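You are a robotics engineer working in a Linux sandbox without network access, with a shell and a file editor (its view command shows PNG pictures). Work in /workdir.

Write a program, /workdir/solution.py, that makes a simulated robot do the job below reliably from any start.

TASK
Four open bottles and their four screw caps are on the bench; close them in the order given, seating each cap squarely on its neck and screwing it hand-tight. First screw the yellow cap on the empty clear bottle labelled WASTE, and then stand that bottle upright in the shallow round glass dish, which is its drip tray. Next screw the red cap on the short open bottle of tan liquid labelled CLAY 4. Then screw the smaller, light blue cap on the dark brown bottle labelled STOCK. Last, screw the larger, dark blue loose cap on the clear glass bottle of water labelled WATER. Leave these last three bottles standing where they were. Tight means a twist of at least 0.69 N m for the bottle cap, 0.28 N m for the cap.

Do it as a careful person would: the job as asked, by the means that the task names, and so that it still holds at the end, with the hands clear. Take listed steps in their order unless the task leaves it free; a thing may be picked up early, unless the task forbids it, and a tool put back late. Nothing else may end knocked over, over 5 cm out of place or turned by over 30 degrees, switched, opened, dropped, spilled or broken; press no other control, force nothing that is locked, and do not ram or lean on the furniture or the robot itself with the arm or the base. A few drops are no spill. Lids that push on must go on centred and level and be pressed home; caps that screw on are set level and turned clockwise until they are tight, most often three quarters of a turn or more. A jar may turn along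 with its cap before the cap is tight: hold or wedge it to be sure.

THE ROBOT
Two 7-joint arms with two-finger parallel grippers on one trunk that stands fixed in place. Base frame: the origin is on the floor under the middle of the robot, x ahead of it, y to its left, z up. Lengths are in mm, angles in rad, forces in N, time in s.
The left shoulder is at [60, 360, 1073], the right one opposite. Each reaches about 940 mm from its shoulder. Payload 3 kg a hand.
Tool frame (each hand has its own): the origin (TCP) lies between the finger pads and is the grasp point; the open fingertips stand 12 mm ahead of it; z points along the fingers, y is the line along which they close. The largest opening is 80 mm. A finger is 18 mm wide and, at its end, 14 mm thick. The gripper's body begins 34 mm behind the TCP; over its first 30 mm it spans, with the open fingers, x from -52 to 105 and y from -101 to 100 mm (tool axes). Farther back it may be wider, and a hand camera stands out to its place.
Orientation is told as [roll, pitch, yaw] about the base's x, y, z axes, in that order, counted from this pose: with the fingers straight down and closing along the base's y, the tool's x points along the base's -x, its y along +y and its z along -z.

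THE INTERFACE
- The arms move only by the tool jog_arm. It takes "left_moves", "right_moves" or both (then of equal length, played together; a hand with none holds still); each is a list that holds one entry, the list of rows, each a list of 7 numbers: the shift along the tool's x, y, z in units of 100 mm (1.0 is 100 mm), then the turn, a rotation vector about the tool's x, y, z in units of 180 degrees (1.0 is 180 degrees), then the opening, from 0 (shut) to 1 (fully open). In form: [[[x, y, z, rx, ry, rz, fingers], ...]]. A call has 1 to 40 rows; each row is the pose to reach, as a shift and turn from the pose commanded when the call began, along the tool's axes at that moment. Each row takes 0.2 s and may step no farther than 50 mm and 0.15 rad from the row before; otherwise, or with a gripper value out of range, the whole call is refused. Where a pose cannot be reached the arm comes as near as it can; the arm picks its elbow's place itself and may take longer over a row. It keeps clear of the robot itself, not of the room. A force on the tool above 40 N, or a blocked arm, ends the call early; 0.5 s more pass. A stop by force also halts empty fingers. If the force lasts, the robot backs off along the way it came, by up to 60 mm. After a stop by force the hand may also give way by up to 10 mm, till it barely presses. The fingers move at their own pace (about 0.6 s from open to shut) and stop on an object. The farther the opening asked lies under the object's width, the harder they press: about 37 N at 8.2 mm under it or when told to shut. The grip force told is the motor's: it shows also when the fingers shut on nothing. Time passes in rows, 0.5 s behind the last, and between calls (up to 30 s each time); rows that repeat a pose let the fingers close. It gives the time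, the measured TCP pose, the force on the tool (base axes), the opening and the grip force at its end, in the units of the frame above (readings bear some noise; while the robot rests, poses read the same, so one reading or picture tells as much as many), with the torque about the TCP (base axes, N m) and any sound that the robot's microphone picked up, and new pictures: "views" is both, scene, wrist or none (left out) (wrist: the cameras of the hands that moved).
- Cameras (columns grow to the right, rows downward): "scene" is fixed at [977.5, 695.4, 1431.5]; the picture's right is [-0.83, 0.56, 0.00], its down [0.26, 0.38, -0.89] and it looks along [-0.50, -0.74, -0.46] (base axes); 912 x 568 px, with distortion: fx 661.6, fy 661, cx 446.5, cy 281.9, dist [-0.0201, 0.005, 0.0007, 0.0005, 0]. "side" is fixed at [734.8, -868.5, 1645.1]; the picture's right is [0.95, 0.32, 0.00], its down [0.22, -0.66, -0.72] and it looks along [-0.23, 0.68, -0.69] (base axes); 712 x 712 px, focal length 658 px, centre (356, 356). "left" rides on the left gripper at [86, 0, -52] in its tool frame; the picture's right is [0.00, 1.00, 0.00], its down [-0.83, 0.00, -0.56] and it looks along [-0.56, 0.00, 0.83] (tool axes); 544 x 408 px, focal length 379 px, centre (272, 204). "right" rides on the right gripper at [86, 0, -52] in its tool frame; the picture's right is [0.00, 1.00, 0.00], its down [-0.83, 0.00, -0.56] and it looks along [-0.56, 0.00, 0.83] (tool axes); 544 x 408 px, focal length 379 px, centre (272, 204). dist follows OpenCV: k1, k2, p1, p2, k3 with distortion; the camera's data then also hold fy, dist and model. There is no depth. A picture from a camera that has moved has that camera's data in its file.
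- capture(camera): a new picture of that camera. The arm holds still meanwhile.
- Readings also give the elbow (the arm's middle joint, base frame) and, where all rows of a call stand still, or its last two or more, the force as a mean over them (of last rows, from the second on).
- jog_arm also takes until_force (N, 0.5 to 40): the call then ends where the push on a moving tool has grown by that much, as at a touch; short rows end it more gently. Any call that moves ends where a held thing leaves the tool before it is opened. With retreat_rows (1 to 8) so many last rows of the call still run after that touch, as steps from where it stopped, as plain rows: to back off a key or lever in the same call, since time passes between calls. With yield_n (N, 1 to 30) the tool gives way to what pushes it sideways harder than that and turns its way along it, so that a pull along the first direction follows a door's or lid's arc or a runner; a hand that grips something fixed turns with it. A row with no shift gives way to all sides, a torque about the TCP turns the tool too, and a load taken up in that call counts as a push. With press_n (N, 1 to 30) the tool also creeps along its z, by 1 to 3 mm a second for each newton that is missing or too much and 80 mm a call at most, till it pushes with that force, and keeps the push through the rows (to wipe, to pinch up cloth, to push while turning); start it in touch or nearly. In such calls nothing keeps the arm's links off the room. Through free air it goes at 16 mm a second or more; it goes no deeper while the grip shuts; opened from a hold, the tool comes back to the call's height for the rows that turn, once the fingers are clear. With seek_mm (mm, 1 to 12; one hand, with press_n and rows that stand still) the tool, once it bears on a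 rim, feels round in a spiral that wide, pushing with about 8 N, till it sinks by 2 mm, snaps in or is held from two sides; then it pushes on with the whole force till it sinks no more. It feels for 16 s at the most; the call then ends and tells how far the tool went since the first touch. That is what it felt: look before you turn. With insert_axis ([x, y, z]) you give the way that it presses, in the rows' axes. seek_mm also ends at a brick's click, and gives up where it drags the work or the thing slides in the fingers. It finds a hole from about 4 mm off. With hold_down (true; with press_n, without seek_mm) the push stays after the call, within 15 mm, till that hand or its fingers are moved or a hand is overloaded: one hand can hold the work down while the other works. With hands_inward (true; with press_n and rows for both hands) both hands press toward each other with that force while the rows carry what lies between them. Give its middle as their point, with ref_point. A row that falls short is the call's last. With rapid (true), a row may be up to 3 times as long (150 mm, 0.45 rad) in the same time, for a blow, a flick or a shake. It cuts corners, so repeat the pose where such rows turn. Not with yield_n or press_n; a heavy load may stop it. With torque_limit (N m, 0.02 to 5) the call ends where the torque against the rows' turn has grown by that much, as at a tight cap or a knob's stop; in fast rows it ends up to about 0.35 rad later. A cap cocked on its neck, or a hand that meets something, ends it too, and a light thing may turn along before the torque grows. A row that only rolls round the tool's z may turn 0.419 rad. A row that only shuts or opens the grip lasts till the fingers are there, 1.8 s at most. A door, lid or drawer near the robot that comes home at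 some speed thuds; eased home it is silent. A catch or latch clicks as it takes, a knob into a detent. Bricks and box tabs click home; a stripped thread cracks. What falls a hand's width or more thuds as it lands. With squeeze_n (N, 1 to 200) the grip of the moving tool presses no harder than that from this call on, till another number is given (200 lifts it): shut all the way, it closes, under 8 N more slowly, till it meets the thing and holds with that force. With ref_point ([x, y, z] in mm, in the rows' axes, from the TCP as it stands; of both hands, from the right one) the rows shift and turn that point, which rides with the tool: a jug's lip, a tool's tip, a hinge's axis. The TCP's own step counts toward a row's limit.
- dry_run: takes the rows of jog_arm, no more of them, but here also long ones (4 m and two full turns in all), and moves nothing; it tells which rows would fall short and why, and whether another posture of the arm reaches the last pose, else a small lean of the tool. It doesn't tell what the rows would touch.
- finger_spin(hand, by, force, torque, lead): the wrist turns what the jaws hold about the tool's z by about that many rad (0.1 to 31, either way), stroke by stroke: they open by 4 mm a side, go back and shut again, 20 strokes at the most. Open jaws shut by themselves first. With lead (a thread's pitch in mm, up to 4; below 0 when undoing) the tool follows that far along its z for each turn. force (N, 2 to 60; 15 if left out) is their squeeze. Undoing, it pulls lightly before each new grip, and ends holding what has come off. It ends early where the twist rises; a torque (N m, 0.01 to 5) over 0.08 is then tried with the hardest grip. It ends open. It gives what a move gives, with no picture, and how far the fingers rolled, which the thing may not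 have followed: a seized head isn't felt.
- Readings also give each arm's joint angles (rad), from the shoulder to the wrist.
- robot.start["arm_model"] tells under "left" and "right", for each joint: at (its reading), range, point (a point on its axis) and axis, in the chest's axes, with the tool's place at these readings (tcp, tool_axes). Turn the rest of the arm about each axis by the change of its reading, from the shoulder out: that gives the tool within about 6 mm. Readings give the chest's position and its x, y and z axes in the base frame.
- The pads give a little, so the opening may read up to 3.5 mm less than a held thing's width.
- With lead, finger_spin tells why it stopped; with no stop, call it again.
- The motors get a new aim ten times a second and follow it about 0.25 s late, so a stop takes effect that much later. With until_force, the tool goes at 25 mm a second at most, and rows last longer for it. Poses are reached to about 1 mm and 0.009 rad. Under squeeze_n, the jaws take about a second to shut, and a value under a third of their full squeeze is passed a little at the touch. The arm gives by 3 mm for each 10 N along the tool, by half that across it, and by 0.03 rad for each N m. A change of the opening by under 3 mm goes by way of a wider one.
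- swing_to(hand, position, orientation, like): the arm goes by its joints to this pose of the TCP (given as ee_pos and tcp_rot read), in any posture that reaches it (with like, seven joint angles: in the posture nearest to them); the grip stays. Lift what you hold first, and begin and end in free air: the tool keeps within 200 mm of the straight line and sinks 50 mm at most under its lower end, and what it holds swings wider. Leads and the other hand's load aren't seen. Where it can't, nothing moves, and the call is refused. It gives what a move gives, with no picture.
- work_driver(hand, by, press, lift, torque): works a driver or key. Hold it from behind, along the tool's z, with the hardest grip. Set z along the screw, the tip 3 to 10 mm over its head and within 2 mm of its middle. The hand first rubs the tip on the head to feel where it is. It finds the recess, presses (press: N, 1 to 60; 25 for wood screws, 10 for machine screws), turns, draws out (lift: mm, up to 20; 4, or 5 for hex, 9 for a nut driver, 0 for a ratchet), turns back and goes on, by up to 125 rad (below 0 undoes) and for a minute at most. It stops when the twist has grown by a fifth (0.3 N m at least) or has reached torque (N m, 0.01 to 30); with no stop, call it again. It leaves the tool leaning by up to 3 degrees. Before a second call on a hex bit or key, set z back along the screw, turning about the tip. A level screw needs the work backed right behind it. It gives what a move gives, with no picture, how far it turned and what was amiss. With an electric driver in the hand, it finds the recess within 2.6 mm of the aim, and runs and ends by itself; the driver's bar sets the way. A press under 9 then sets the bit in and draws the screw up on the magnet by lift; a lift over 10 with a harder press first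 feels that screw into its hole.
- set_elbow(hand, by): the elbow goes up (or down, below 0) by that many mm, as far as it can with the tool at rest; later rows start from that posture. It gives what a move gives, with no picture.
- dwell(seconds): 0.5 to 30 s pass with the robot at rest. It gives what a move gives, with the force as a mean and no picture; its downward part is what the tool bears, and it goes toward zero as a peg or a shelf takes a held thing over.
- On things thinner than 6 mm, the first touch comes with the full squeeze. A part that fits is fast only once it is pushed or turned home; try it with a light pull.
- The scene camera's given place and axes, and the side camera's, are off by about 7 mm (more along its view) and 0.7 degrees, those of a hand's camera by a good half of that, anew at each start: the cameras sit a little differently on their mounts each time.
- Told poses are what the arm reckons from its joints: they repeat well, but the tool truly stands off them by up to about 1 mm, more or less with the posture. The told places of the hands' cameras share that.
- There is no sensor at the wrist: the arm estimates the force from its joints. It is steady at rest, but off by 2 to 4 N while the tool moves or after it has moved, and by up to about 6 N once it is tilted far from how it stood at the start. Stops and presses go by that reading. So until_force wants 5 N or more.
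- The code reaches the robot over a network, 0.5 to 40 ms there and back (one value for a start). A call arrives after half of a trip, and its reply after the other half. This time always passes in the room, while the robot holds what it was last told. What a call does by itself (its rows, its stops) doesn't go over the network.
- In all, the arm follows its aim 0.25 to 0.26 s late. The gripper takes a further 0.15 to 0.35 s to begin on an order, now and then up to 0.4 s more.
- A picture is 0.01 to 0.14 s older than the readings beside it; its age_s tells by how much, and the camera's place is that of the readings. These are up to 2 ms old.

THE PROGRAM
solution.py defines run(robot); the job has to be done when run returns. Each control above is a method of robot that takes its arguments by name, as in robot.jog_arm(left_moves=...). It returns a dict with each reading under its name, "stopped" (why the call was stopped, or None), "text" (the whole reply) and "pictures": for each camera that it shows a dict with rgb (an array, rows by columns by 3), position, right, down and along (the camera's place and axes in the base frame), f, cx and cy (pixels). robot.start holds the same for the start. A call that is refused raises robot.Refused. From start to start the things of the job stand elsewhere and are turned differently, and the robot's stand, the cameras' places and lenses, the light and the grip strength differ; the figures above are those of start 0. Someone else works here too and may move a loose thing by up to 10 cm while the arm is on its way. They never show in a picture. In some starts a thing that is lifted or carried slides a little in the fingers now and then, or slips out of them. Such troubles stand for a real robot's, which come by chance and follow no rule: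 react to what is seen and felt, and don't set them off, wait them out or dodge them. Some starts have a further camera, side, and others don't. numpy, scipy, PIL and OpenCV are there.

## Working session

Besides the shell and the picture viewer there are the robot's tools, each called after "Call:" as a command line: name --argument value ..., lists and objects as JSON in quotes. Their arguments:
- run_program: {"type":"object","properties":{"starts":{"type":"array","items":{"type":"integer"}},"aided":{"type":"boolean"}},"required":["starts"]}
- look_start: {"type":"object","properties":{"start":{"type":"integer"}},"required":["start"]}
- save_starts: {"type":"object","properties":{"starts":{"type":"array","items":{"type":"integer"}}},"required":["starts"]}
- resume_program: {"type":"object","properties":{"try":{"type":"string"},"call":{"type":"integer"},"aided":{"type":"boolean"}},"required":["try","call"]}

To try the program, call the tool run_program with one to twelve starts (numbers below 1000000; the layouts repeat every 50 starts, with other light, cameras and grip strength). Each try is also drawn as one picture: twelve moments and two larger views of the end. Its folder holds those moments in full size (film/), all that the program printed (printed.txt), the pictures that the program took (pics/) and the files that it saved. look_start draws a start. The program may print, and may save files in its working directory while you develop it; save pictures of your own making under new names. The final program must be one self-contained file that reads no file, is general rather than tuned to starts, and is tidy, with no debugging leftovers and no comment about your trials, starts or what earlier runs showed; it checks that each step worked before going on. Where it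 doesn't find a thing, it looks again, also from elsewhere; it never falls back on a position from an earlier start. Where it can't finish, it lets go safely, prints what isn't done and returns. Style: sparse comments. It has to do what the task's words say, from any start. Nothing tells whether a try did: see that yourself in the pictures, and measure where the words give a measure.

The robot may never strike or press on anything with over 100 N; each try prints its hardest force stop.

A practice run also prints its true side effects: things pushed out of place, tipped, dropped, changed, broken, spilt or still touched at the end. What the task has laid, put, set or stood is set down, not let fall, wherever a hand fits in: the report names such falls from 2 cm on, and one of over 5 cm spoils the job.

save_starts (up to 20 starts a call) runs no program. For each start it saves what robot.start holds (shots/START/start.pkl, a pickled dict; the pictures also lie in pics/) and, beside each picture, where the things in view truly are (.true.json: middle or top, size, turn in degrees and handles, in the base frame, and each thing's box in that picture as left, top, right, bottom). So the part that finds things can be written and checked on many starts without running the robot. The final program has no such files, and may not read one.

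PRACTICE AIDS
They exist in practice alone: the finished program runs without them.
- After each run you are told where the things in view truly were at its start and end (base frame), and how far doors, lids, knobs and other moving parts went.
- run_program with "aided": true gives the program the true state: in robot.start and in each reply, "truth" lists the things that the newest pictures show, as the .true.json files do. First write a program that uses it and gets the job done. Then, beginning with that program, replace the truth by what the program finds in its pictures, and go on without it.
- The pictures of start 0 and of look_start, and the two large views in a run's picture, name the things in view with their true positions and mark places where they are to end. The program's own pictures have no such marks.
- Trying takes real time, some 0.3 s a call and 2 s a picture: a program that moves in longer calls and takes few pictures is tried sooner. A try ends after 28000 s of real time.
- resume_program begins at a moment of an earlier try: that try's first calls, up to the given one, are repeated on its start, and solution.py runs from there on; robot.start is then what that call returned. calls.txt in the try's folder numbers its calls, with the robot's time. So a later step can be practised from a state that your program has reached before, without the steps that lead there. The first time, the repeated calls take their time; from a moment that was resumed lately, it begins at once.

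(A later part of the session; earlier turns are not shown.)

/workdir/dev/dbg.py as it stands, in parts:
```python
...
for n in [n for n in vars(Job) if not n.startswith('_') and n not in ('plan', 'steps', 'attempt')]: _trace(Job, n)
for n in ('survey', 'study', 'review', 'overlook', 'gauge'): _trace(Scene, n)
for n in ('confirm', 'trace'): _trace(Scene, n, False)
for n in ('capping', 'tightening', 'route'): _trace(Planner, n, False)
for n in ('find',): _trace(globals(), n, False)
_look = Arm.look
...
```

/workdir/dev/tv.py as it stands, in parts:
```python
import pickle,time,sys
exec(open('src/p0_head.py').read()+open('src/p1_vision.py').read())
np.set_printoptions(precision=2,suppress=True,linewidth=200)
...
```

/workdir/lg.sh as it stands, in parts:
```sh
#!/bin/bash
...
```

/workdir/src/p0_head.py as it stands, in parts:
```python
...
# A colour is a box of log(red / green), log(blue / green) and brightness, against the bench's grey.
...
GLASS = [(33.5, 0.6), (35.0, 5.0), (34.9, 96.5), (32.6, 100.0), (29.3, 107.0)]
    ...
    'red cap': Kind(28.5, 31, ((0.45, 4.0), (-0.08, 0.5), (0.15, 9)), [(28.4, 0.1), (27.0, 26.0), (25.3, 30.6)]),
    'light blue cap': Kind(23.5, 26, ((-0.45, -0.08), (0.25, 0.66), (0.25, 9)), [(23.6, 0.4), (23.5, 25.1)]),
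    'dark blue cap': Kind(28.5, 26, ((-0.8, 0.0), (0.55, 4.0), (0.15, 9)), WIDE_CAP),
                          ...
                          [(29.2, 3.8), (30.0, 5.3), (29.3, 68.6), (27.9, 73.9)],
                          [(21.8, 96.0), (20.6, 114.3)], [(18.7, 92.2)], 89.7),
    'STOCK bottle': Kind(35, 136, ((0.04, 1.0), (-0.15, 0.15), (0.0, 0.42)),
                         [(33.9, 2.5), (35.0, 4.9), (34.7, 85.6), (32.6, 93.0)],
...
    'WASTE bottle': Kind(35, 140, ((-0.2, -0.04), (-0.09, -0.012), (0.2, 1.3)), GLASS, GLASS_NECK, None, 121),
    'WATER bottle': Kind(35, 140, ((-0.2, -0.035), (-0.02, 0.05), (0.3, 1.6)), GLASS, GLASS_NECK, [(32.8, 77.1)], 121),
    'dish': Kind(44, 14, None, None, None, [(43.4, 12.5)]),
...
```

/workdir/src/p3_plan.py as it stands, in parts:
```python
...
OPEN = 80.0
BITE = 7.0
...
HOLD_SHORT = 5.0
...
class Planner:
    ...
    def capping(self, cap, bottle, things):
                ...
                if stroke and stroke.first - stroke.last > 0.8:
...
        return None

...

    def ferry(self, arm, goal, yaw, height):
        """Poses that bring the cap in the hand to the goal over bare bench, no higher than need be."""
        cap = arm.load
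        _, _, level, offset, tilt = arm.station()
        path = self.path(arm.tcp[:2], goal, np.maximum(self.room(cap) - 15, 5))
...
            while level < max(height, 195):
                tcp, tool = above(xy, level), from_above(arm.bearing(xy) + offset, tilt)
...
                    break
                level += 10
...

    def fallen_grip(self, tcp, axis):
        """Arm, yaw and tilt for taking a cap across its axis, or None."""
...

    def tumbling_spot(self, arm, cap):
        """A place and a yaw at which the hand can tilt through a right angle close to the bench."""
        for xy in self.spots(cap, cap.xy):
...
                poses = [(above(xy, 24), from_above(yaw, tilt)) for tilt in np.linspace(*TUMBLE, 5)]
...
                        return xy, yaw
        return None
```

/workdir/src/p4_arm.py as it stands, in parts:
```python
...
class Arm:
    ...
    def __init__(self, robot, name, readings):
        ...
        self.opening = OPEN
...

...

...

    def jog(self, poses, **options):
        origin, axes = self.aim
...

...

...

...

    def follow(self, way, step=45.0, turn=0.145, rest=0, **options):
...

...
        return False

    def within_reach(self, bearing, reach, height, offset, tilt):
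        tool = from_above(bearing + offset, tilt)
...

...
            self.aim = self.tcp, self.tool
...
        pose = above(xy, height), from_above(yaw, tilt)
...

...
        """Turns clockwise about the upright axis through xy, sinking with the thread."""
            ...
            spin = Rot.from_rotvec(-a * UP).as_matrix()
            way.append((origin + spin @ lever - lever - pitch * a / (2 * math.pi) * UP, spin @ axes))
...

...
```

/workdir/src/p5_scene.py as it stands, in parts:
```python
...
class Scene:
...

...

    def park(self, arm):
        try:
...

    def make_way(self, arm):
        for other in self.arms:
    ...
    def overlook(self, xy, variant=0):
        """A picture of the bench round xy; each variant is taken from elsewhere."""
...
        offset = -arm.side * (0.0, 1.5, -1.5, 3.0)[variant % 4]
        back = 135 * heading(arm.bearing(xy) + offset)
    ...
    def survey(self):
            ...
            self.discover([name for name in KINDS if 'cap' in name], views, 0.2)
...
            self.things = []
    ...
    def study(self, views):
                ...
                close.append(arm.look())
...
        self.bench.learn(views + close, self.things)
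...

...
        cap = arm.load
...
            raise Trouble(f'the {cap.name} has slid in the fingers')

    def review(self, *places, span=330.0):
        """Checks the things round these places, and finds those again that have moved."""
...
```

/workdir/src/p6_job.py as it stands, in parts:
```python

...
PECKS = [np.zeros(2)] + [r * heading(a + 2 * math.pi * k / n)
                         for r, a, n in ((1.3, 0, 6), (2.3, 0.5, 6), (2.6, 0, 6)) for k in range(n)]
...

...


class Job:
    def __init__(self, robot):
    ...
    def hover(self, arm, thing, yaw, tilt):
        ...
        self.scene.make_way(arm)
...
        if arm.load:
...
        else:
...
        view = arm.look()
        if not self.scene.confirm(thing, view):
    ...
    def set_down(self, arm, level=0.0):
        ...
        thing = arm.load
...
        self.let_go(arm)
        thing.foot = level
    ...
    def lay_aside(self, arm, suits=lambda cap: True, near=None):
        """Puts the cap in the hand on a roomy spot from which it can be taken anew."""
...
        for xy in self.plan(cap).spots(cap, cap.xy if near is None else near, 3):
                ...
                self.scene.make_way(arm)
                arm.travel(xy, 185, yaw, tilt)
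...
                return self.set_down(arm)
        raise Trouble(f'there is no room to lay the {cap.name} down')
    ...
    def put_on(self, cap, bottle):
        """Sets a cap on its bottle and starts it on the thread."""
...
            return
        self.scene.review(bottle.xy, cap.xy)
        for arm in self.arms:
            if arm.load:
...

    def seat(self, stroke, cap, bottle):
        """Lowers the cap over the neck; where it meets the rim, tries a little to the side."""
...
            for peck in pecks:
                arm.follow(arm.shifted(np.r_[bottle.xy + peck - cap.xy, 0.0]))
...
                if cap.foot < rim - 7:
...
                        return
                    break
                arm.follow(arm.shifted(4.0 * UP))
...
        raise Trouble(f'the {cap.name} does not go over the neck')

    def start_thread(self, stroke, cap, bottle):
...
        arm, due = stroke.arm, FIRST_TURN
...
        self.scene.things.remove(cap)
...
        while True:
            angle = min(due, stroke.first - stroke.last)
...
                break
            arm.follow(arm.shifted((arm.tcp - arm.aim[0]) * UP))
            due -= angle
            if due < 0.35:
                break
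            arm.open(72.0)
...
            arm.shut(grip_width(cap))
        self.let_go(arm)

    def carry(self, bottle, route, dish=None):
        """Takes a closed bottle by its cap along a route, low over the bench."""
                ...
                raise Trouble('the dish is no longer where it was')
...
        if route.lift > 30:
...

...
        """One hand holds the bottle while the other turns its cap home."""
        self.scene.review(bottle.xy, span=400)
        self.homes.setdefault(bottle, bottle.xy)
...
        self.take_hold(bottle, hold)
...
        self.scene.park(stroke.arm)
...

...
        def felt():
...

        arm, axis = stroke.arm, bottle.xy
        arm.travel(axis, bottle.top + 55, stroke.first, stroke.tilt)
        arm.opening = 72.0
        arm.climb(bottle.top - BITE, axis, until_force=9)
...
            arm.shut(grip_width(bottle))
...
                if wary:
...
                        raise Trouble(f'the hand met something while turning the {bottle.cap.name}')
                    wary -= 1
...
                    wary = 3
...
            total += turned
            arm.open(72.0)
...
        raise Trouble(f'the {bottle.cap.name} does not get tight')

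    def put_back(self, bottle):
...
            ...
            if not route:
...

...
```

```bash
cd /workdir && cat > /tmp/ed.py <<'E'
def sub(f, *pairs):
    s=open(f).read()
    for a,b in zip(pairs[::2],pairs[1::2]):
        assert s.count(a)==1,(f,s.count(a),a[:70])
        s=s.replace(a,b)
    open(f,'w').write(s)
def between(f,a,b,new):
    s=open(f).read(); i=s.index(a); j=s.index(b,i+1) if b else len(s)
    open(f,'w').write(s[:i]+new+s[j:])
E
cp /tmp/ed.py dev/ed.py; python3 - <<'E'
exec(open('dev/ed.py').read())
sub('src/p0_head.py',"[(23.5, 0.6), (23.3, 25.2)]","[(23.6, 0.4), (23.5, 25.1)]",
"Kind = namedtuple('Kind', 'radius height colour body neck ring', defaults=(None, None))",
"# thread is the level at which a cap's rim meets a bottle's thread.\nKind = namedtuple('Kind', 'radius height colour body neck ring thread', defaults=(None, None, None))",
"[(18.7, 92.2)]),","[(18.7, 92.2)], 89.7),",
"(32.6, 93.0)], [(18.3, 112.0), (18.3, 136.1)]),","(32.6, 93.0)],\n                         [(18.3, 112.0), (18.3, 136.1)], None, 120.4),",
"(0.2, 1.3)), GLASS, GLASS_NECK),","(0.2, 1.3)), GLASS, GLASS_NECK, None, 121),",
"GLASS_NECK, [(32.8, 77.1)]),","GLASS_NECK, [(32.8, 77.1)], 121),")

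between('src/p3_plan.py','    def ferry(','    def fallen_grip(','''    def ferry(self, arm, goal, yaw, height):
        """Poses that bring the cap in the hand to the goal over bare bench, no higher than need be."""
        cap = arm.load
        _, _, level, offset, tilt = arm.station()
        path = self.path(arm.tcp[:2], goal, np.maximum(self.room(cap) - 15, 5))
        turn = yaw - arm.bearing(goal) - offset
        shares = np.linspace(0, 1, len(path) + int(abs(turn) / 0.2))
        path = np.transpose([np.interp(shares, np.linspace(0, 1, len(path)), part) for part in path.T])
        rim = box_points((-28, 28), (-28, 28), (-27, -26))
        level, stops = level + 22, []
        for xy, offset in zip(path, offset + turn * shares):
            while level < max(height, 195):
                tcp, tool = above(xy, level), from_above(arm.bearing(xy) + offset, tilt)
                if self.clear(tcp, tool, arm.width, 14) and self.gaps(tcp + rim).min() > 14:
                    break
                level += 10
            stops.append((xy, offset, level))
        stops.append((goal, offset, height))
        return [arm.within_reach(arm.bearing(xy), arm.range_to(xy), pair[1][2], offset, tilt)
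                for pair in zip(stops, stops[1:]) for xy, offset, _ in pair]

''')
between('src/p3_plan.py','    def tumbling_spot(',None,'''    def tumbling_spot(self, arm, cap):
        """A place and a yaw at which the hand can tilt through a right angle close to the bench."""
        for xy in self.spots(cap, cap.xy):
            for yaw in arm.bearing(xy) + arm.yaw_offsets()[3:-2:2]:
                poses = [(above(xy, 24), from_above(yaw, tilt)) for tilt in np.linspace(*TUMBLE, 5)]
                if all(arm.reaches(p + 40 * UP, R) and self.clear(p, R) for p, R in poses):
                    if all(arm.at_ease(p, R) for p, R in poses):
                        return xy, yaw
        return None
''')
sub('src/p3_plan.py','BITE = 4.0','BITE = 7.0\nFIRST_TURN = math.radians(120)',
'''                    return yaw, stroke
''','''                    first = max(arm.bearing(bottle.xy) + FIRST_TURN / 2, stroke.last + FIRST_TURN)
                    return yaw, stroke._replace(first=min(first, stroke.first))
''')

sub('src/p4_arm.py',"self.load, self.load_offset = None, None","self.load = self.load_offset = self.load_axis = None",
'''    def attach(self, thing):
        self.load, self.load_offset = thing, (above(thing.xy, thing.foot) - self.tcp) @ self.tool
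''','''    def attach(self, thing, axis=UP):
        self.load, self.load_axis = thing, axis @ self.tool
        self.load_offset = (above(thing.xy, thing.foot) - self.tcp) @ self.tool

    def level_tilt(self):
        """The hand's tilt at which its load is upright."""
        return math.atan2(self.load_axis[0], -self.load_axis[2])
''',
'''    def jog(self, poses''','''    def at_ease(self, tcp, tool):
        q = self.natural(tcp, tool)
        return q is not None and abs(q[2]) < 0.8 and np.minimum(q - self.chain.lo, self.chain.hi - q).min() > 0.25

    def jog(self, poses''',
'''    def within_reach(''','''    def land(self, level):
        """Lowers the load till it stands; tells whether it does so at this level."""
        if self.load.foot > level + 22:
            self.follow(self.shifted((level + 18 - self.load.foot) * UP), until_force=8)
        for _ in range(2):
            touched = self.touch_down(self.load.foot - level + 7)
            if not touched or self.load.foot < level + 2.5:
                return touched
        return False

    def within_reach(''',
'''    def screw(self''','''    def escape(self, xy, height, yaw, tilt):
        """Gets out of a posture in which rows fall short: up by single rows, then by the joints."""
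        for _ in range(10):
            self.aim = self.tcp, self.tool
            if self.tcp[2] < BENCH + CRUISE + 40:
                inward = -25 * heading(self.bearing(self.tcp)) * (self.tcp[2] > BENCH + 185)
                self.follow(self.shifted(np.r_[inward, 35.0]))
        pose = above(xy, height), from_above(yaw, tilt)
        self.swing(pose, self.natural(*pose))

    def screw(self''')

between('src/p5_scene.py','    def park(','    def make_way(','''    def parked(self, arm):
        return np.linalg.norm(arm.tcp - above(*self.rest_pose(arm)[:2])) < 60

    def park(self, arm):
        try:
            if not self.parked(arm):
                arm.travel(*self.rest_pose(arm))
        except Trouble:
            arm.escape(*self.rest_pose(arm))

''')
sub('src/p5_scene.py','''        arms = sorted(self.arms, key=lambda arm: arm.range_to(xy))
        arm = arms[variant % 2] if arms[1].range_to(xy) < 850 else arms[0]
''','''        arms = sorted(self.arms, key=lambda arm: max(arm.range_to(xy), 780) + self.parked(arm))
        arm = arms[variant // 3 % 2] if arms[1].range_to(xy) < 850 else arms[0]
''',
"refine(self.things, views, self.things, (10, 8, 6, 4, 3, 2), mounts)","calibrate(self.things, views, mounts)",
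"refine(self.things, views + close, self.things, (16, 12, 8, 6, 4, 3, 2, 2), [arm.mount for arm in self.arms])","calibrate(self.things, views + close, [arm.mount for arm in self.arms])",
'''    def review(''','''    def gauge(self, arm, view):
        """Measures how the cap sits in the fingers."""
        cap = arm.load
        middle = above(cap.xy, cap.foot + cap.kind.height / 2)
        fits = [fit_cap(cap, middle - slide * UP, UP, [view], [0 * view.blocked]) for slide in range(0, 16, 3)]
        match, middle, axis = max(fits, key=lambda fit: fit[0])
        if match > 0.2:
            foot = middle - cap.kind.height / 2 * axis
            cap.xy, cap.foot = foot[:2], foot[2] - BENCH
            arm.attach(cap, axis if axis[2] < math.cos(0.1) else UP)
        if match <= 0.2 or axis[2] < math.cos(0.1) or arm.tcp[2] - BENCH > cap.top + 3:
            raise Trouble(f'the {cap.name} has slid in the fingers')

    def review(''')

f='src/p6_job.py'
between(f,'# Cap, bottle, the twist','PECKS =','''# Cap, bottle, and the twist that counts as tight in N m.
PAIRS = [('yellow cap', 'WASTE bottle', 0.69), ('red cap', 'CLAY 4 bottle', 0.69),
         ('light blue cap', 'STOCK bottle', 0.28), ('dark blue cap', 'WATER bottle', 0.69)]
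TWIST_MARGIN = 0.27
DISH_FLOOR = 4.0
''')
sub(f,'class Job:','''def surely_above(twists, least):
    """The more of the last readings agree, the less margin their mean needs."""
    return any(np.mean(twists[-n:]) > least + TWIST_MARGIN / math.sqrt(n) for n in range(1, len(twists) + 1))


class Job:''',
'''        arm.travel(thing.xy, max(thing.top + 55, 185), yaw, tilt)
''','''        height = max(thing.top + 55, 185)
        if arm.load:
            arm.go(self.plan(arm.load).ferry(arm, thing.xy, yaw, height), step=30)
        else:
            arm.travel(thing.xy, height, yaw, tilt)
''',
'''        if thing.foot > level + 22:
            arm.follow(arm.shifted((level + 18 - thing.foot) * UP), until_force=8)
        for _ in range(3):
            if not arm.touch_down(thing.foot - level + 6) or thing.foot < level + 2.5:
                break
''','''        arm.land(level)
''',
"cap, tilt = arm.load, arm.station()[4]","cap, tilt = arm.load, np.clip(arm.level_tilt(), *TUMBLE)",
'''                arm.travel(xy, 185, yaw, tilt)
                arm.climb(cap.kind.height + 25, xy, until_force=9)
''','''                arm.travel(xy, 185, yaw, tilt)
                arm.climb(cap.kind.height + 30, xy, until_force=9)
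''',
"goal, level = dish.xy, 1.5","goal, level = dish.xy, DISH_FLOOR",
"self.arms, 24.0)","self.arms, 28.0)",
"def tighten(self, bottle, least, aimed):","def tighten(self, bottle, least):",
"self.turn_home(bottle, hold.arm, stroke, least, aimed)","self.turn_home(bottle, hold.arm, stroke, least)",
"        self.homes.setdefault(bottle, bottle.xy)\n","",
"        plan = self.plan(bottle).tightening(bottle, bottle.xy) or self.move_into_the_clear(bottle)\n        hold, stroke = plan\n",
"        self.homes.setdefault(bottle, bottle.xy)\n        hold, stroke = self.plan(bottle).tightening(bottle, bottle.xy) or self.move_into_the_clear(bottle)\n",
"for cap, bottle, least, aimed in PAIRS:","for cap, bottle, least in PAIRS:",
"named[bottle], least, aimed","named[bottle], least")
between(f,'    def seat(','    def carry(','''    def seat(self, stroke, cap, bottle):
        """Lowers the cap over the neck; where it meets the rim, tries a little to the side."""
        arm, rim, thread = stroke.arm, bottle.top, bottle.kind.thread
        for pecks in (PECKS[:7], PECKS[:13], PECKS):
            self.scene.gauge(arm, self.hover(arm, bottle, stroke.first, stroke.tilt))
            arm.go(arm.shifted(np.r_[bottle.xy - cap.xy, rim + 14 - cap.foot]), until_force=9)
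            arm.follow(arm.shifted(np.r_[bottle.xy - cap.xy, -9.0]), step=3.0, until_force=6)
            for peck in pecks:
                arm.follow(arm.shifted(np.r_[bottle.xy + peck - cap.xy, 0.0]))
                touched = arm.touch_down(cap.foot - thread + 7)
                if cap.foot < rim - 7:
                    if touched and (cap.foot < thread + 2 or arm.land(thread)):
                        return
                    break
                arm.follow(arm.shifted(4.0 * UP))
            arm.follow(arm.shifted((rim + 8 - cap.foot) * UP), step=5.0)
        raise Trouble(f'the {cap.name} does not go over the neck')

    def start_thread(self, stroke, cap, bottle):
        """Gives the cap its first turn, pressing the bottle to the bench."""
        arm, due = stroke.arm, FIRST_TURN
        bottle.xy, bottle.cap, bottle.cap_level = cap.xy, cap, bottle.kind.thread - PITCH * due / (2 * math.pi)
        self.scene.things.remove(cap)
        arm.load = None
        while True:
            angle = min(due, stroke.first - stroke.last)
            arm.follow(arm.shifted(-14 * SPRING * UP), step=1.5)
            if arm.screw(bottle.xy, angle):
                break
            arm.follow(arm.shifted((arm.tcp - arm.aim[0]) * UP))
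            due -= angle
            if due < 0.35:
                break
            arm.open(72.0)
            arm.screw(bottle.xy, -angle, pitch=0.0)
            arm.shut(grip_width(cap))
        self.let_go(arm)

''')
sub(f,'''        self.scene.review(bottle.xy, cap.xy)
''','''        if bottle.cap:
            return
        self.scene.review(bottle.xy, cap.xy)
''')
sub('src/p4_arm.py',"def screw(self, xy, angle, turn=0.14, **options):","def screw(self, xy, angle, turn=0.14, pitch=PITCH, **options):",
"- PITCH * a / (2 * math.pi) * UP, spin @ axes))\n        return self.follow(way, **options)","- pitch * a / (2 * math.pi) * UP, spin @ axes))\n        return self.follow(way, turn=turn, **options)")
between(f,'    def turn_home(','    def stand_in_dish(','''    def turn_home(self, bottle, holder, stroke, least):
        """Long strokes till the twist rises, then small steps till both hands feel that it is tight."""
        def felt():
            return (arm.twist(axis) - holder.twist(axis)) / 2

        arm, axis = stroke.arm, bottle.xy
        arm.travel(axis, bottle.top + 55, stroke.first, stroke.tilt)
        arm.opening = 72.0
        arm.climb(bottle.top - BITE, axis, until_force=9)
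        first, span = arm.station()[3], stroke.first - stroke.last
        idle, twists, total, wary = [], [], 0.0, 0
        while total < 3 * math.pi:
            idle.append(felt())
            arm.shut(grip_width(bottle))
            arm.follow([arm.aim], rest=3)
            idle.append(felt())
            turned = 0.0
            while turned < span - 0.03 and not surely_above(twists, least):
                if wary:
                    if arm.screw(axis, 0.045, rest=2):
                        raise Trouble(f'the hand met something while turning the {bottle.cap.name}')
                    wary -= 1
                elif arm.screw(axis, span - turned, 0.06, torque_limit=0.35):
                    wary = 3
                turned = first - arm.station()[3]
                twists.append(felt() - np.mean(idle))
                wary = 3 if twists[-1] > 0.2 else wary
            total += turned
            arm.open(72.0)
            if surely_above(twists, least):
                bottle.cap_level = bottle.kind.thread - PITCH
                return self.let_go(arm)
            arm.screw(axis, -turned, pitch=0.0)
        raise Trouble(f'the {bottle.cap.name} does not get tight')

    def put_back(self, bottle):
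        home = self.homes[bottle]
        self.scene.review(bottle.xy, home, span=250 if distance(home, bottle.xy) > 12 else 20)
        if distance(home, bottle.xy) > 12:
            route = self.plan(bottle).route(bottle, home, self.arms)
            if not route:
                raise Trouble(f'the way back is blocked for the {bottle.name}')
            self.carry(bottle, route)
            if not self.scene.confirm(bottle, route.arm.look()) or distance(home, bottle.xy) > 12:
                raise Trouble(f'the {bottle.name} does not stand where it was')

''')
sub('dev/dbg.py',"for n in ('belief', 'find')","for n in ('find',)","('survey', 'study', 'review', 'overlook')","('survey', 'study', 'review', 'overlook', 'gauge')")
E
./build.sh dbg
```

```text
1720 solution.py
```

Call:
run_program --starts '[0,2,6,8,10,11,12,13]' --aided true

```text
start 0: the program ran to its end; ended at 792 s after 391 calls; force stops 0; side effects: none; picture: runs/010_start0/film.png
truly, at the start (base frame, mm): waste bottle middle [582.0, 72.0, 970.0], turned -176.0 degrees; petri dish middle [639.0, -504.0, 907.0], turned -153.0 degrees; sample bottle middle [680.0, 145.0, 957.0], turned -172.0 degrees; lab bottle middle [681.0, 27.0, 968.0], turned 8.0 degrees; water bottle middle [766.0, -96.0, 970.0], turned -94.0 degrees; bottle cap middle [630.0, 280.0, 915.0], turned -90.0 degrees; bottle cap middle [620.0, -180.0, 913.0], turned -90.0 degrees; bottle cap middle [700.0, 360.0, 913.0], turned -90.0 degrees; cap middle [620.0, -60.0, 913.0], turned -90.0 degrees; medium capillary tube middle [900.0, -230.0, 1072.0]; long capillary tube middle [873.0, -346.0, 1072.0]; green capillary tube middle [884.0, -293.0, 1037.0]
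truly, at the end (base frame, mm): waste bottle middle [638.0, -504.0, 974.0], turned 112.0 degrees; petri dish middle [639.0, -504.0, 907.0], turned -153.0 degrees; sample bottle middle [679.0, 147.0, 957.0], turned 178.0 degrees; lab bottle middle [680.0, 28.0, 968.0], turned 4.0 degrees; water bottle middle [768.0, -97.0, 970.0], turned -95.0 degrees; bottle cap middle [638.0, -504.0, 1034.0], turned -124.0 degrees
truly, parts that move: centrifuge mains switch turns from -12 (shut) to 12 (open) degrees: -12 at the start, -12 to -12 on the way, -12 at the end; top drawer slides from 0 (shut) to 475 (open) mm: 0 at the start, 0 to 0 on the way, 0 at the end
!! 132 carry the WASTE bottle slipped out of the fingers
All four bottles are closed.
real 1040 s, cpu 17 s, calls 391, views 56

start 2: the program ran to its end; ended at 825 s after 414 calls; force stops 0; side effects: none; picture: runs/010_start2/film.png
truly, at the start (base frame, mm): waste bottle middle [587.0, 4.0, 970.0], turned 16.0 degrees; petri dish middle [695.0, -542.0, 907.0], turned 50.0 degrees; sample bottle middle [770.0, 150.0, 957.0], turned -90.0 degrees; lab bottle middle [785.0, 52.0, 968.0], turned -178.0 degrees; water bottle middle [701.0, -208.0, 970.0], turned -80.0 degrees; bottle cap middle [620.0, -230.0, 913.0], turned -90.0 degrees; cap middle [620.0, -110.0, 913.0], turned -90.0 degrees; bottle cap middle [630.0, 230.0, 915.0], turned -90.0 degrees; bottle cap middle [700.0, 310.0, 913.0], turned -90.0 degrees; long capillary tube middle [873.0, -396.0, 1072.0]; medium capillary tube middle [900.0, -280.0, 1072.0]; green capillary tube middle [884.0, -343.0, 1037.0]; gas manifold middle [871.0, -265.0, 994.0], turned -90.0 degrees; vial head middle [911.0, -297.0,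 1000.0], turned -90.0 degrees; vial head middle [897.0, -357.0, 995.0], turned -90.0 degrees; vial head middle [919.0, -233.0, 998.0], turned -90.0 degrees
truly, at the end (base frame, mm): waste bottle middle [695.0, -543.0, 974.0], turned -40.0 degrees; petri dish middle [695.0, -542.0, 907.0], turned 50.0 degrees; sample bottle middle [759.0, 150.0, 957.0], turned -103.0 degrees; lab bottle middle [788.0, 52.0, 968.0], turned 171.0 degrees; water bottle middle [701.0, -209.0, 970.0], turned -86.0 degrees
truly, parts that move: centrifuge mains switch turns from -12 (shut) to 12 (open) degrees: -12 at the start, -12 to -12 on the way, -12 at the end
All four bottles are closed.
real 1101 s, cpu 18 s, calls 414, views 56

start 6: the program ran to its end; ended at 487 s after 229 calls; force stops 0; side effects: waste bottle/cap is still touched; picture: runs/010_start6/film.png
truly, at the start (base frame, mm): waste bottle middle [642.0, 41.0, 970.0], turned 55.0 degrees; petri dish middle [731.0, -481.0, 907.0], turned -114.0 degrees; sample bottle middle [840.0, 135.0, 957.0], turned 77.0 degrees; lab bottle middle [750.0, -23.0, 968.0], turned -22.0 degrees; water bottle middle [816.0, -144.0, 970.0], turned -86.0 degrees; bottle cap middle [680.0, 230.0, 915.0], turned -90.0 degrees; bottle cap middle [750.0, 310.0, 913.0], turned -90.0 degrees; bottle cap middle [670.0, -230.0, 913.0], turned -90.0 degrees; cap middle [670.0, -110.0, 913.0], turned -90.0 degrees
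truly, at the end (base frame, mm): waste bottle middle [679.0, 439.0, 970.0], turned 32.0 degrees; petri dish middle [731.0, -481.0, 907.0], turned -114.0 degrees; sample bottle middle [840.0, 135.0, 957.0], turned 77.0 degrees; lab bottle middle [750.0, -23.0, 968.0], turned -22.0 degrees; water bottle middle [816.0, -144.0, 970.0], turned -86.0 degrees; bottle cap middle [679.0, 440.0, 1034.0], turned -70.0 degrees; centrifuge mains switch middle [846.0, 535.0, 941.0], turned to -12.0 degrees (shut -12.0, open 12.0); bottle cap middle [680.0, 230.0, 915.0], turned -90.0 degrees; tube cap middle [989.0, 390.0, 966.0], turned -90.0 degrees; tube cap middle [989.0, 350.0, 966.0], turned -90.0 degrees; tube stand middle [970.0, 330.0, 915.0], turned -90.0 degrees; tube cap middle [989.0, 310.0, 966.0], turned -90.0 degrees; centrifuge lid middle [981.0, 630.0, 1063.0], turned to -0.0 degrees (shut 0.0, open 100.0); tube cap middle [989.0, 270.0, 966.0], turned -90.0 degrees; bench centrifuge middle [982.0, 630.0, 976.0], turned -90.0 degrees; sample tube middle [989.0, 270.0, 936.0], turned -90.0 degrees
truly, parts that move: centrifuge mains switch turns from -12 (shut) to 12 (open) degrees: -12 at the start, -12 to -12 on the way, -12 at the end; centrifuge lid turns from 0 (shut) to 100 (open) degrees: -0 at the start, -0 to -0 on the way, -0 at the end
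!! 84 hover the WASTE bottle is no longer where it was
!! 116 review the WASTE bottle is nowhere to be seen
!! 149 review the WASTE bottle is nowhere to be seen
!! 181 review the WASTE bottle is nowhere to be seen
!! 202 overlook the right hand did not get through
!! 222 overlook the right hand did not get through
Stopped: the right hand did not get through.
!! 226 lay_aside the left hand did not get through
!! 229 lay_aside the left hand did not get through
Not done: put the yellow cap on the WASTE bottle; tighten the yellow cap; stand the WASTE bottle in the dish; put the red cap on the CLAY 4 bottle; tighten the red cap; leave the CLAY 4 bottle where it was; put the light blue cap on the STOCK bottle; tighten the light blue cap; leave the STOCK bottle where it was; put the dark blue cap on the WATER bottle; tighten the dark blue cap; leave the WATER bottle where it was
real 725 s, cpu 18 s, calls 229, views 75

start 8: the program ran to its end; ended at 731 s after 354 calls; force stops 0; side effects: none; picture: runs/010_start8/film.png
truly, at the start (base frame, mm): waste bottle middle [590.0, 120.0, 970.0], turned -8.0 degrees; petri dish middle [616.0, -516.0, 907.0], turned 105.0 degrees; sample bottle middle [720.0, 200.0, 957.0], turned -90.0 degrees; lab bottle middle [720.0, 86.0, 968.0], turned 72.0 degrees; water bottle middle [718.0, -22.0, 970.0], turned 101.0 degrees; bottle cap middle [570.0, -180.0, 913.0], turned -90.0 degrees; bottle cap middle [580.0, 280.0, 915.0], turned -90.0 degrees; bottle cap middle [650.0, 360.0, 913.0], turned -90.0 degrees; cap middle [570.0, -60.0, 913.0], turned -90.0 degrees; medium capillary tube middle [850.0, -230.0, 1072.0]; long capillary tube middle [823.0, -346.0, 1072.0]; green capillary tube middle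 [834.0, -293.0, 1037.0]; gas manifold middle [821.0, -215.0, 994.0], turned -90.0 degrees; vial head middle [861.0, -247.0, 1000.0], turned -90.0 degrees; vial head middle [847.0, -307.0, 995.0], turned -90.0 degrees; tube cap middle [889.0, 320.0, 966.0], turned -90.0 degrees
truly, at the end (base frame, mm): waste bottle middle [617.0, -516.0, 974.0], turned -67.0 degrees; petri dish middle [616.0, -516.0, 907.0], turned 105.0 degrees; sample bottle middle [725.0, 199.0, 957.0], turned -111.0 degrees; lab bottle middle [721.0, 83.0, 968.0], turned 59.0 degrees; water bottle middle [720.0, -24.0, 970.0], turned 94.0 degrees; bottle cap middle [617.0, -516.0, 1034.0], turned -114.0 degrees
truly, parts that move: centrifuge mains switch turns from -12 (shut) to 12 (open) degrees: -12 at the start, -12 to -12 on the way, -12 at the end; top drawer slides from 0 (shut) to 475 (open) mm: 0 at the start, 0 to 0 on the way, 0 at the end
All four bottles are closed.
real 982 s, cpu 16 s, calls 354, views 50

start 10: the program ran to its end; ended at 244 s after 129 calls; force stops 0; side effects: none; picture: runs/010_start10/film.png
truly, at the start (base frame, mm): waste bottle middle [343.0, 461.0, 970.0], turned 88.0 degrees; petri dish middle [673.0, 136.0, 907.0], turned -32.0 degrees; sample bottle middle [393.0, 632.0, 957.0], turned 52.0 degrees; lab bottle middle [522.0, 515.0, 968.0], turned -51.0 degrees; water bottle middle [590.0, 323.0, 970.0], turned -135.0 degrees; cap middle [445.0, 361.0, 913.0], turned -45.0 degrees; bottle cap middle [212.0, 608.0, 915.0], turned -45.0 degrees; bottle cap middle [530.0, 276.0, 913.0], turned -45.0 degrees; bottle cap middle [205.0, 714.0, 913.0], turned -45.0 degrees
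truly, at the end (base frame, mm): waste bottle middle [343.0, 463.0, 970.0], turned 84.0 degrees; petri dish middle [673.0, 136.0, 907.0], turned -32.0 degrees; sample bottle middle [393.0, 632.0, 957.0], turned 52.0 degrees; lab bottle middle [522.0, 515.0, 968.0], turned -51.0 degrees; water bottle middle [590.0, 323.0, 970.0], turned -135.0 degrees; tube cap middle [345.0, 912.0, 966.0], turned -45.0 degrees; tube cap middle [317.0, 940.0, 966.0], turned -45.0 degrees; tube cap middle [374.0, 883.0, 966.0], turned -45.0 degrees; centrifuge mains switch middle [113.0, 941.0, 941.0], turned to -12.0 degrees (shut -12.0, open 12.0); tube cap middle [402.0, 855.0, 966.0], turned -45.0 degrees; centrifuge lid middle [142.0, 1104.0, 1063.0], turned to -0.0 degrees (shut 0.0, open 100.0); bottle cap middle [212.0, 608.0, 915.0], turned -45.0 degrees; centrifuge stop button middle [89.0, 969.0, 942.0], slid to -0.0 (shut 0.0, open 3.0); sample tube middle [345.0, 912.0, 936.0], turned -45.0 degrees; sample tube middle [317.0, 940.0, 936.0], turned -45.0 degrees; sample tube middle [374.0, 883.0, 936.0], turned -45.0 degrees
truly, parts that move: centrifuge mains switch turns from -12 (shut) to 12 (open) degrees: -12 at the start, -12 to -12 on the way, -12 at the end; centrifuge lid turns from 0 (shut) to 100 (open) degrees: -0 at the start, -0 to -0 on the way, -0 at the end; centrifuge stop button slides from 0 (shut) to 3 (open) mm: -0 at the start, -0 to -0 on the way, -0 at the end; centrifuge start button slides from 0 (shut) to 3 (open) mm: -0 at the start, -0 to -0 on the way, -0 at the end
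!! 76 take_hold the right hand did not get through
!! 85 take_hold the right hand did not get through
!! 94 take_hold the right hand did not get through
!! 105 take_hold the right hand did not get through
!! 116 take_hold the right hand did not get through
!! 127 take_hold the right hand did not get through
Stopped: the right hand did not get through.
Not done: tighten the yellow cap; stand the WASTE bottle in the dish; put the red cap on the CLAY 4 bottle; tighten the red cap; leave the CLAY 4 bottle where it was; put the light blue cap on the STOCK bottle; tighten the light blue cap; leave the STOCK bottle where it was; put the dark blue cap on the WATER bottle; tighten the dark blue cap; leave the WATER bottle where it was
real 256 s, cpu 21 s, calls 129, views 36

start 11: the program ran to its end; ended at 732 s after 359 calls; force stops 0; side effects: none; picture: runs/010_start11/film.png
truly, at the start (base frame, mm): waste bottle middle [594.0, 126.0, 970.0], turned 69.0 degrees; petri dish middle [608.0, -504.0, 907.0], turned 88.0 degrees; sample bottle middle [710.0, 134.0, 957.0], turned -29.0 degrees; lab bottle middle [721.0, -110.0, 968.0], turned 63.0 degrees; water bottle middle [709.0, -303.0, 970.0], turned 46.0 degrees; bottle cap middle [630.0, 230.0, 915.0], turned -90.0 degrees; bottle cap middle [620.0, -230.0, 913.0], turned -90.0 degrees; bottle cap middle [700.0, 310.0, 913.0], turned -90.0 degrees; cap middle [620.0, -110.0, 913.0], turned -90.0 degrees; tube cap middle [939.0, 270.0, 966.0], turned -90.0 degrees; long capillary tube middle [873.0, -396.0, 1072.0]; tube cap middle [939.0, 310.0, 966.0], turned -90.0 degrees; green capillary tube middle [884.0, -343.0, 1037.0]; sample tube middle [939.0, 270.0, 936.0], turned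 -90.0 degrees; tube cap middle [939.0, 350.0, 966.0], turned -90.0 degrees; medium capillary tube middle [900.0, -279.0, 1072.0]
truly, at the end (base frame, mm): waste bottle middle [608.0, -504.0, 974.0], turned 8.0 degrees; petri dish middle [608.0, -504.0, 907.0], turned 88.0 degrees; sample bottle middle [707.0, 132.0, 957.0], turned -39.0 degrees; lab bottle middle [720.0, -114.0, 968.0], turned 50.0 degrees; water bottle middle [708.0, -307.0, 970.0], turned 38.0 degrees; bottle cap middle [608.0, -504.0, 1034.0], turned -111.0 degrees
truly, parts that move: centrifuge mains switch turns from -12 (shut) to 12 (open) degrees: -12 at the start, -12 to -12 on the way, -12 at the end; top drawer slides from 0 (shut) to 475 (open) mm: 0 at the start, 0 to 0 on the way, 0 at the end
All four bottles are closed.
real 966 s, cpu 16 s, calls 359, views 50

start 12: the program ran to its end; ended at 696 s after 336 calls; force stops 0; side effects: none; picture: runs/010_start12/film.png
truly, at the start (base frame, mm): waste bottle middle [662.0, -27.0, 970.0], turned 10.0 degrees; petri dish middle [640.0, -486.0, 907.0], turned 157.0 degrees; sample bottle middle [584.0, 157.0, 957.0], turned 107.0 degrees; lab bottle middle [726.0, 79.0, 968.0], turned 17.0 degrees; water bottle middle [699.0, -190.0, 970.0], turned -56.0 degrees; bottle cap middle [580.0, 280.0, 915.0], turned -90.0 degrees; bottle cap middle [650.0, 360.0, 913.0], turned -90.0 degrees; long capillary tube middle [823.0, -346.0, 1072.0]; tube cap middle [889.0, 320.0, 966.0], turned -90.0 degrees; bottle cap middle [570.0, -180.0, 913.0], turned -90.0 degrees; tube cap middle [889.0, 360.0, 966.0], turned -90.0 degrees; medium capillary tube middle [850.0, -230.0, 1072.0]; green capillary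 tube middle [834.0, -293.0, 1037.0]; sample tube middle [889.0, 320.0, 936.0], turned -90.0 degrees; tube cap middle [889.0, 400.0, 966.0], turned -90.0 degrees; sample tube middle [889.0, 360.0, 936.0], turned -90.0 degrees
truly, at the end (base frame, mm): waste bottle middle [639.0, -486.0, 974.0], turned -42.0 degrees; petri dish middle [640.0, -486.0, 907.0], turned 157.0 degrees; sample bottle middle [582.0, 155.0, 957.0], turned 99.0 degrees; lab bottle middle [724.0, 78.0, 968.0], turned -1.0 degrees; water bottle middle [698.0, -189.0, 970.0], turned -59.0 degrees; bottle cap middle [639.0, -486.0, 1034.0], turned -120.0 degrees; bottle cap middle [582.0, 155.0, 1001.0], turned -14.0 degrees
truly, parts that move: centrifuge mains switch turns from -12 (shut) to 12 (open) degrees: -12 at the start, -12 to -12 on the way, -12 at the end; top drawer slides from 0 (shut) to 475 (open) mm: 0 at the start, 0 to 0 on the way, 0 at the end
All four bottles are closed.
real 954 s, cpu 16 s, calls 336, views 49

start 13: the program ran to its end; ended at 847 s after 445 calls; force stops 0; side effects: none; picture: runs/010_start13/film.png
truly, at the start (base frame, mm): waste bottle middle [654.0, 85.0, 970.0], turned 113.0 degrees; petri dish middle [677.0, -427.0, 907.0], turned -97.0 degrees; sample bottle middle [770.0, 100.0, 957.0], turned -90.0 degrees; lab bottle middle [784.0, -8.0, 968.0], turned 98.0 degrees; water bottle middle [739.0, -242.0, 970.0], turned -8.0 degrees; bottle cap middle [700.0, 260.0, 913.0], turned -90.0 degrees; bottle cap middle [630.0, 180.0, 915.0], turned -90.0 degrees; bottle cap middle [620.0, -280.0, 913.0], turned -90.0 degrees; cap middle [620.0, -160.0, 913.0], turned -90.0 degrees; medium capillary tube middle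 [900.0, -330.0, 1072.0]; long capillary tube middle [873.0, -446.0, 1072.0]; green capillary tube middle [884.0, -393.0, 1037.0]; centrifuge mains switch middle [796.0, 485.0, 941.0], turned to -12.0 degrees (shut -12.0, open 12.0); gas manifold middle [871.0, -315.0, 994.0], turned -90.0 degrees; tube cap middle [939.0, 260.0, 966.0], turned -90.0 degrees; tube cap middle [939.0, 300.0, 966.0], turned -90.0 degrees
truly, at the end (base frame, mm): waste bottle middle [676.0, -428.0, 974.0], turned 51.0 degrees; petri dish middle [677.0, -427.0, 907.0], turned -97.0 degrees; sample bottle middle [769.0, 99.0, 957.0], turned -126.0 degrees; lab bottle middle [783.0, -8.0, 968.0], turned 70.0 degrees; water bottle middle [740.0, -242.0, 970.0], turned -15.0 degrees
truly, parts that move: centrifuge mains switch turns from -12 (shut) to 12 (open) degrees: -12 at the start, -12 to -12 on the way, -12 at the end; centrifuge stop button slides from 0 (shut) to 3 (open) mm: -0 at the start, -0 to -0 on the way, -0 at the end; top drawer slides from 0 (shut) to 475 (open) mm: 0 at the start, 0 to 0 on the way, 0 at the end
All four bottles are closed.
real 1143 s, cpu 20 s, calls 445, views 53
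```

```bash
cd /workdir; W=190 ./lg.sh 010_start6 37 260 'belief\|= find\|0.50 -> \|= trace.*False\| jog .*g=[0-9.]*  (' | sed -n '1,75p'
```

```text
 39 >> overlook [742.93 -187.51] 0
 42 = capping yellow cap@[750.61 310.18]^0.0 -> (-0.07, Stroke(left tilt 0 31..-229)) 
 42 >> grasp left yellow cap@[750.61 310.18]^0.0 -0.07 0.00
 42 >> hover left yellow cap@[750.61 310.18]^0.0 -0.07 0.00
 45 = confirm yellow cap@[750.61 310.18]^0.0 view45 -> True yellow cap@[751.05 310.2]^0.0
 47 >> seat Stroke(left tilt 0 31..-229) yellow cap@[751.07 310.42]^0.0 WASTE bottle@[642.31 41.21]^0.0
 47 >> hover left WASTE bottle@[642.31 41.21]^0.0 0.55 0.00
 49 TRUE bottle cap (641.0, 41.0, 1089.0) -47.0 0 [1076.0, 1102.0]
 49 = confirm WASTE bottle@[642.31 41.21]^0.0 view49 -> True WASTE bottle@[642.51 41.23]^0.0
 49 >> gauge left view49
 53 l 16 uf6.0 p=[643.8 42.2 1058.4] r=[-0.3 0.1 31.3] F=[-0.2 0.6 0.5] M=[-0.11 -0.04 0.09] w=55.1 g=31.3 ['TOUCH 5]
 56 l 17 uf6.0 p=[644.9 42.7 1059.1] r=[0.2 0. 31.3] F=[0.1 0.1 1.9] M=[-0.01 -0.12 0.02] w=55.1 g=31.9 ['TOUCH 5]
 59 l 17 uf6.0 p=[644.6 42.7 1059.1] r=[0.2 0. 31.3] F=[-0.3 0. 1.3] M=[-0.08 -0.06 0.14] w=55.1 g=31.5 ['TOUCH 5]
 62 l 17 uf6.0 p=[643.3 43.1 1059.] r=[0.2 0. 31.3] F=[-1.1 -0.2 2.1] M=[0.02 -0.18 0.18] w=55.1 g=31.2 ['TOUCH 5]
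 65 l 17 uf6.0 p=[642.6 42.5 1059.] r=[0. 0. 31.3] F=[-0.1 -2.1 0.9] M=[0.15 -0.05 0.07] w=55.1 g=31.5 ['TOUCH 5]
 68 l 17 uf6.0 p=[642.5 40.6 1058.9] r=[0. 0. 31.3] F=[-0.3 0.6 0.8] M=[-0.03 0.08 0.23] w=55.1 g=31.2 ['TOUCH 5]
 71 l 17 uf6.0 p=[644.4 40.8 1058.9] r=[0. 0. 31.3] F=[0.5 1.2 1.1] M=[-0.03 0.14 0.13] w=55.1 g=31.2 ['TOUCH 6]
 73 >> hover left WASTE bottle@[642.51 41.23]^0.0 0.55 0.00
 75 TRUE bottle cap (642.0, 40.0, 1089.0) -47.0 0 [1076.0, 1102.0]
 75 = confirm WASTE bottle@[642.51 41.23]^0.0 view75 -> True WASTE bottle@[642.6 41.18]^0.0
 75 >> gauge left view75
 79 l 16 uf6.0 p=[644.4 42. 1040.] r=[0. 0. 31.3] F=[-1.1 -0.1 1.5] M=[-0.06 -0.02 0.12] w=55.1 g=31.0 ['TOUCH 12]
 80 l 6 uf6.0 p=[644.2 42. 1039.9] r=[0. 0. 31.3] F=[0.1 0. 0.5] M=[-0.04 -0.02 0.1] w=55.1 g=31.4 ['TOUCH 4]
 81 l 6 uf6.0 p=[644.2 42. 1039.9] r=[0. 0. 31.3] F=[0.1 0.3 0.8] M=[-0.03 -0.05 0.12] w=55.1 g=31.0 ['TOUCH 4]
 82 >> hover left WASTE bottle@[642.6 41.18]^0.0 0.55 0.00
 84 TRUE waste bottle (641.0, 41.0, 1025.0) 55.0 0 [955.0, 1095.0]
 84 = confirm WASTE bottle@[642.6 41.18]^0.0 view84 -> False WASTE bottle@[642.6 41.18]^0.0
 84 !! TROUBLE hover Trouble('the WASTE bottle is no longer where it was')
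 84 >> recover 
 85 >> let_go right
 85 >> put_on yellow cap@[442.48 553.36]^373.7 WASTE bottle@[642.6 41.18]^0.0
 85 >> review [642.6 41.18] [442.48 553.36]
 85 >> overlook [729.36 -94.82] 0
 87 TRUE waste bottle (443.0, 553.0, 1220.0) 51.0 0 [1150.0, 1290.0]
 87 TRUE bottle cap (443.0, 553.0, 1284.0) -51.0 0 [1271.0, 1297.0]
 87 >> overlook [741.19 88.06] 0
 90 TRUE waste bottle (607.0, 142.0, 1221.0) 2.0 7 [1146.0, 1296.0]
 90 TRUE bottle cap (614.0, 139.0, 1284.0) -100.0 7 [1267.0, 1301.0]
 90 >> overlook [839.78 134.93] 0
 92 TRUE waste bottle (654.0, 189.0, 1221.0) 8.0 7 [1145.0, 1296.0]
 92 TRUE bottle cap (661.0, 187.0, 1284.0) -95.0 7 [1267.0, 1301.0]
 92 >> overlook [839.78 134.93] 1
 94 TRUE waste bottle (737.0, 292.0, 1170.0) -69.0 7 [1095.0, 1246.0]
 94 TRUE bottle cap (736.0, 284.0, 1234.0) -171.0 7 [1217.0, 1251.0]
 94 >> overlook [642.6 41.18] 0
 96 TRUE waste bottle (516.0, 111.0, 1221.0) -5.0 7 [1146.0, 1296.0]
 96 TRUE bottle cap (522.0, 107.0, 1284.0) -107.0 7 [1267.0, 1301.0]
 96 >> overlook [642.6 41.18] 0
 97 >> overlook [642.6 41.18] 1
 99 TRUE waste bottle (701.0, 173.0, 1171.0) -79.0 7 [1096.0, 1246.0]
 99 TRUE bottle cap (699.0, 166.0, 1234.0) 179.0 7 [1217.0, 1251.0]
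 99 >> overlook [642.6 41.18] 2
101 TRUE waste bottle (563.0, -79.0, 1170.0) 69.0 7 [1095.0, 1245.0]
101 TRUE bottle cap (568.0, -73.0, 1234.0) -33.0 7 [1217.0, 1250.0]
101 >> overlook [642.6 41.18] 3
106 TRUE waste bottle (447.0, 545.0, 1219.0) 49.0 0 [1149.0, 1290.0]
106 TRUE bottle cap (447.0, 545.0, 1283.0) -53.0 0 [1270.0, 1296.0]
106 >> overlook [642.6 241.18] 4
108 >> overlook [442.6 41.18] 5
111 TRUE waste bottle (525.0, 160.0, 1170.0) -86.0 7 [1095.0, 1245.0]
111 TRUE bottle cap (522.0, 153.0, 1234.0) 172.0 7 [1217.0, 1251.0]
111 >> overlook [642.6 -158.82] 6
113 TRUE waste bottle (475.0, -178.0, 1171.0) 58.0 7 [1096.0, 1245.0]
113 TRUE bottle cap (481.0, -174.0, 1234.0) -44.0 7 [1217.0, 1251.0]
113 >> overlook [842.6 41.18] 7
116 TRUE waste bottle (704.0, 114.0, 1170.0) -169.0 7 [1095.0, 1245.0]
116 TRUE bottle cap (697.0, 116.0, 1234.0) 89.0 7 [1217.0, 1251.0]
116 !! TROUBLE review Trouble('the WASTE bottle is nowhere to be seen')
116 >> recover 
118 >> let_go right
118 >> put_on yellow cap@[441.04 556.44]^374.5 WASTE bottle@[642.6 41.18]^0.0
118 >> review [642.6 41.18] [441.04 556.44]
118 >> overlook [729.19 -94.98] 0
120 TRUE waste bottle (442.0, 557.0, 1220.0) 51.0 0 [1150.0, 1290.0]
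120 TRUE bottle cap (442.0, 557.0, 1284.0) -51.0 0 [1271.0, 1297.0]
```

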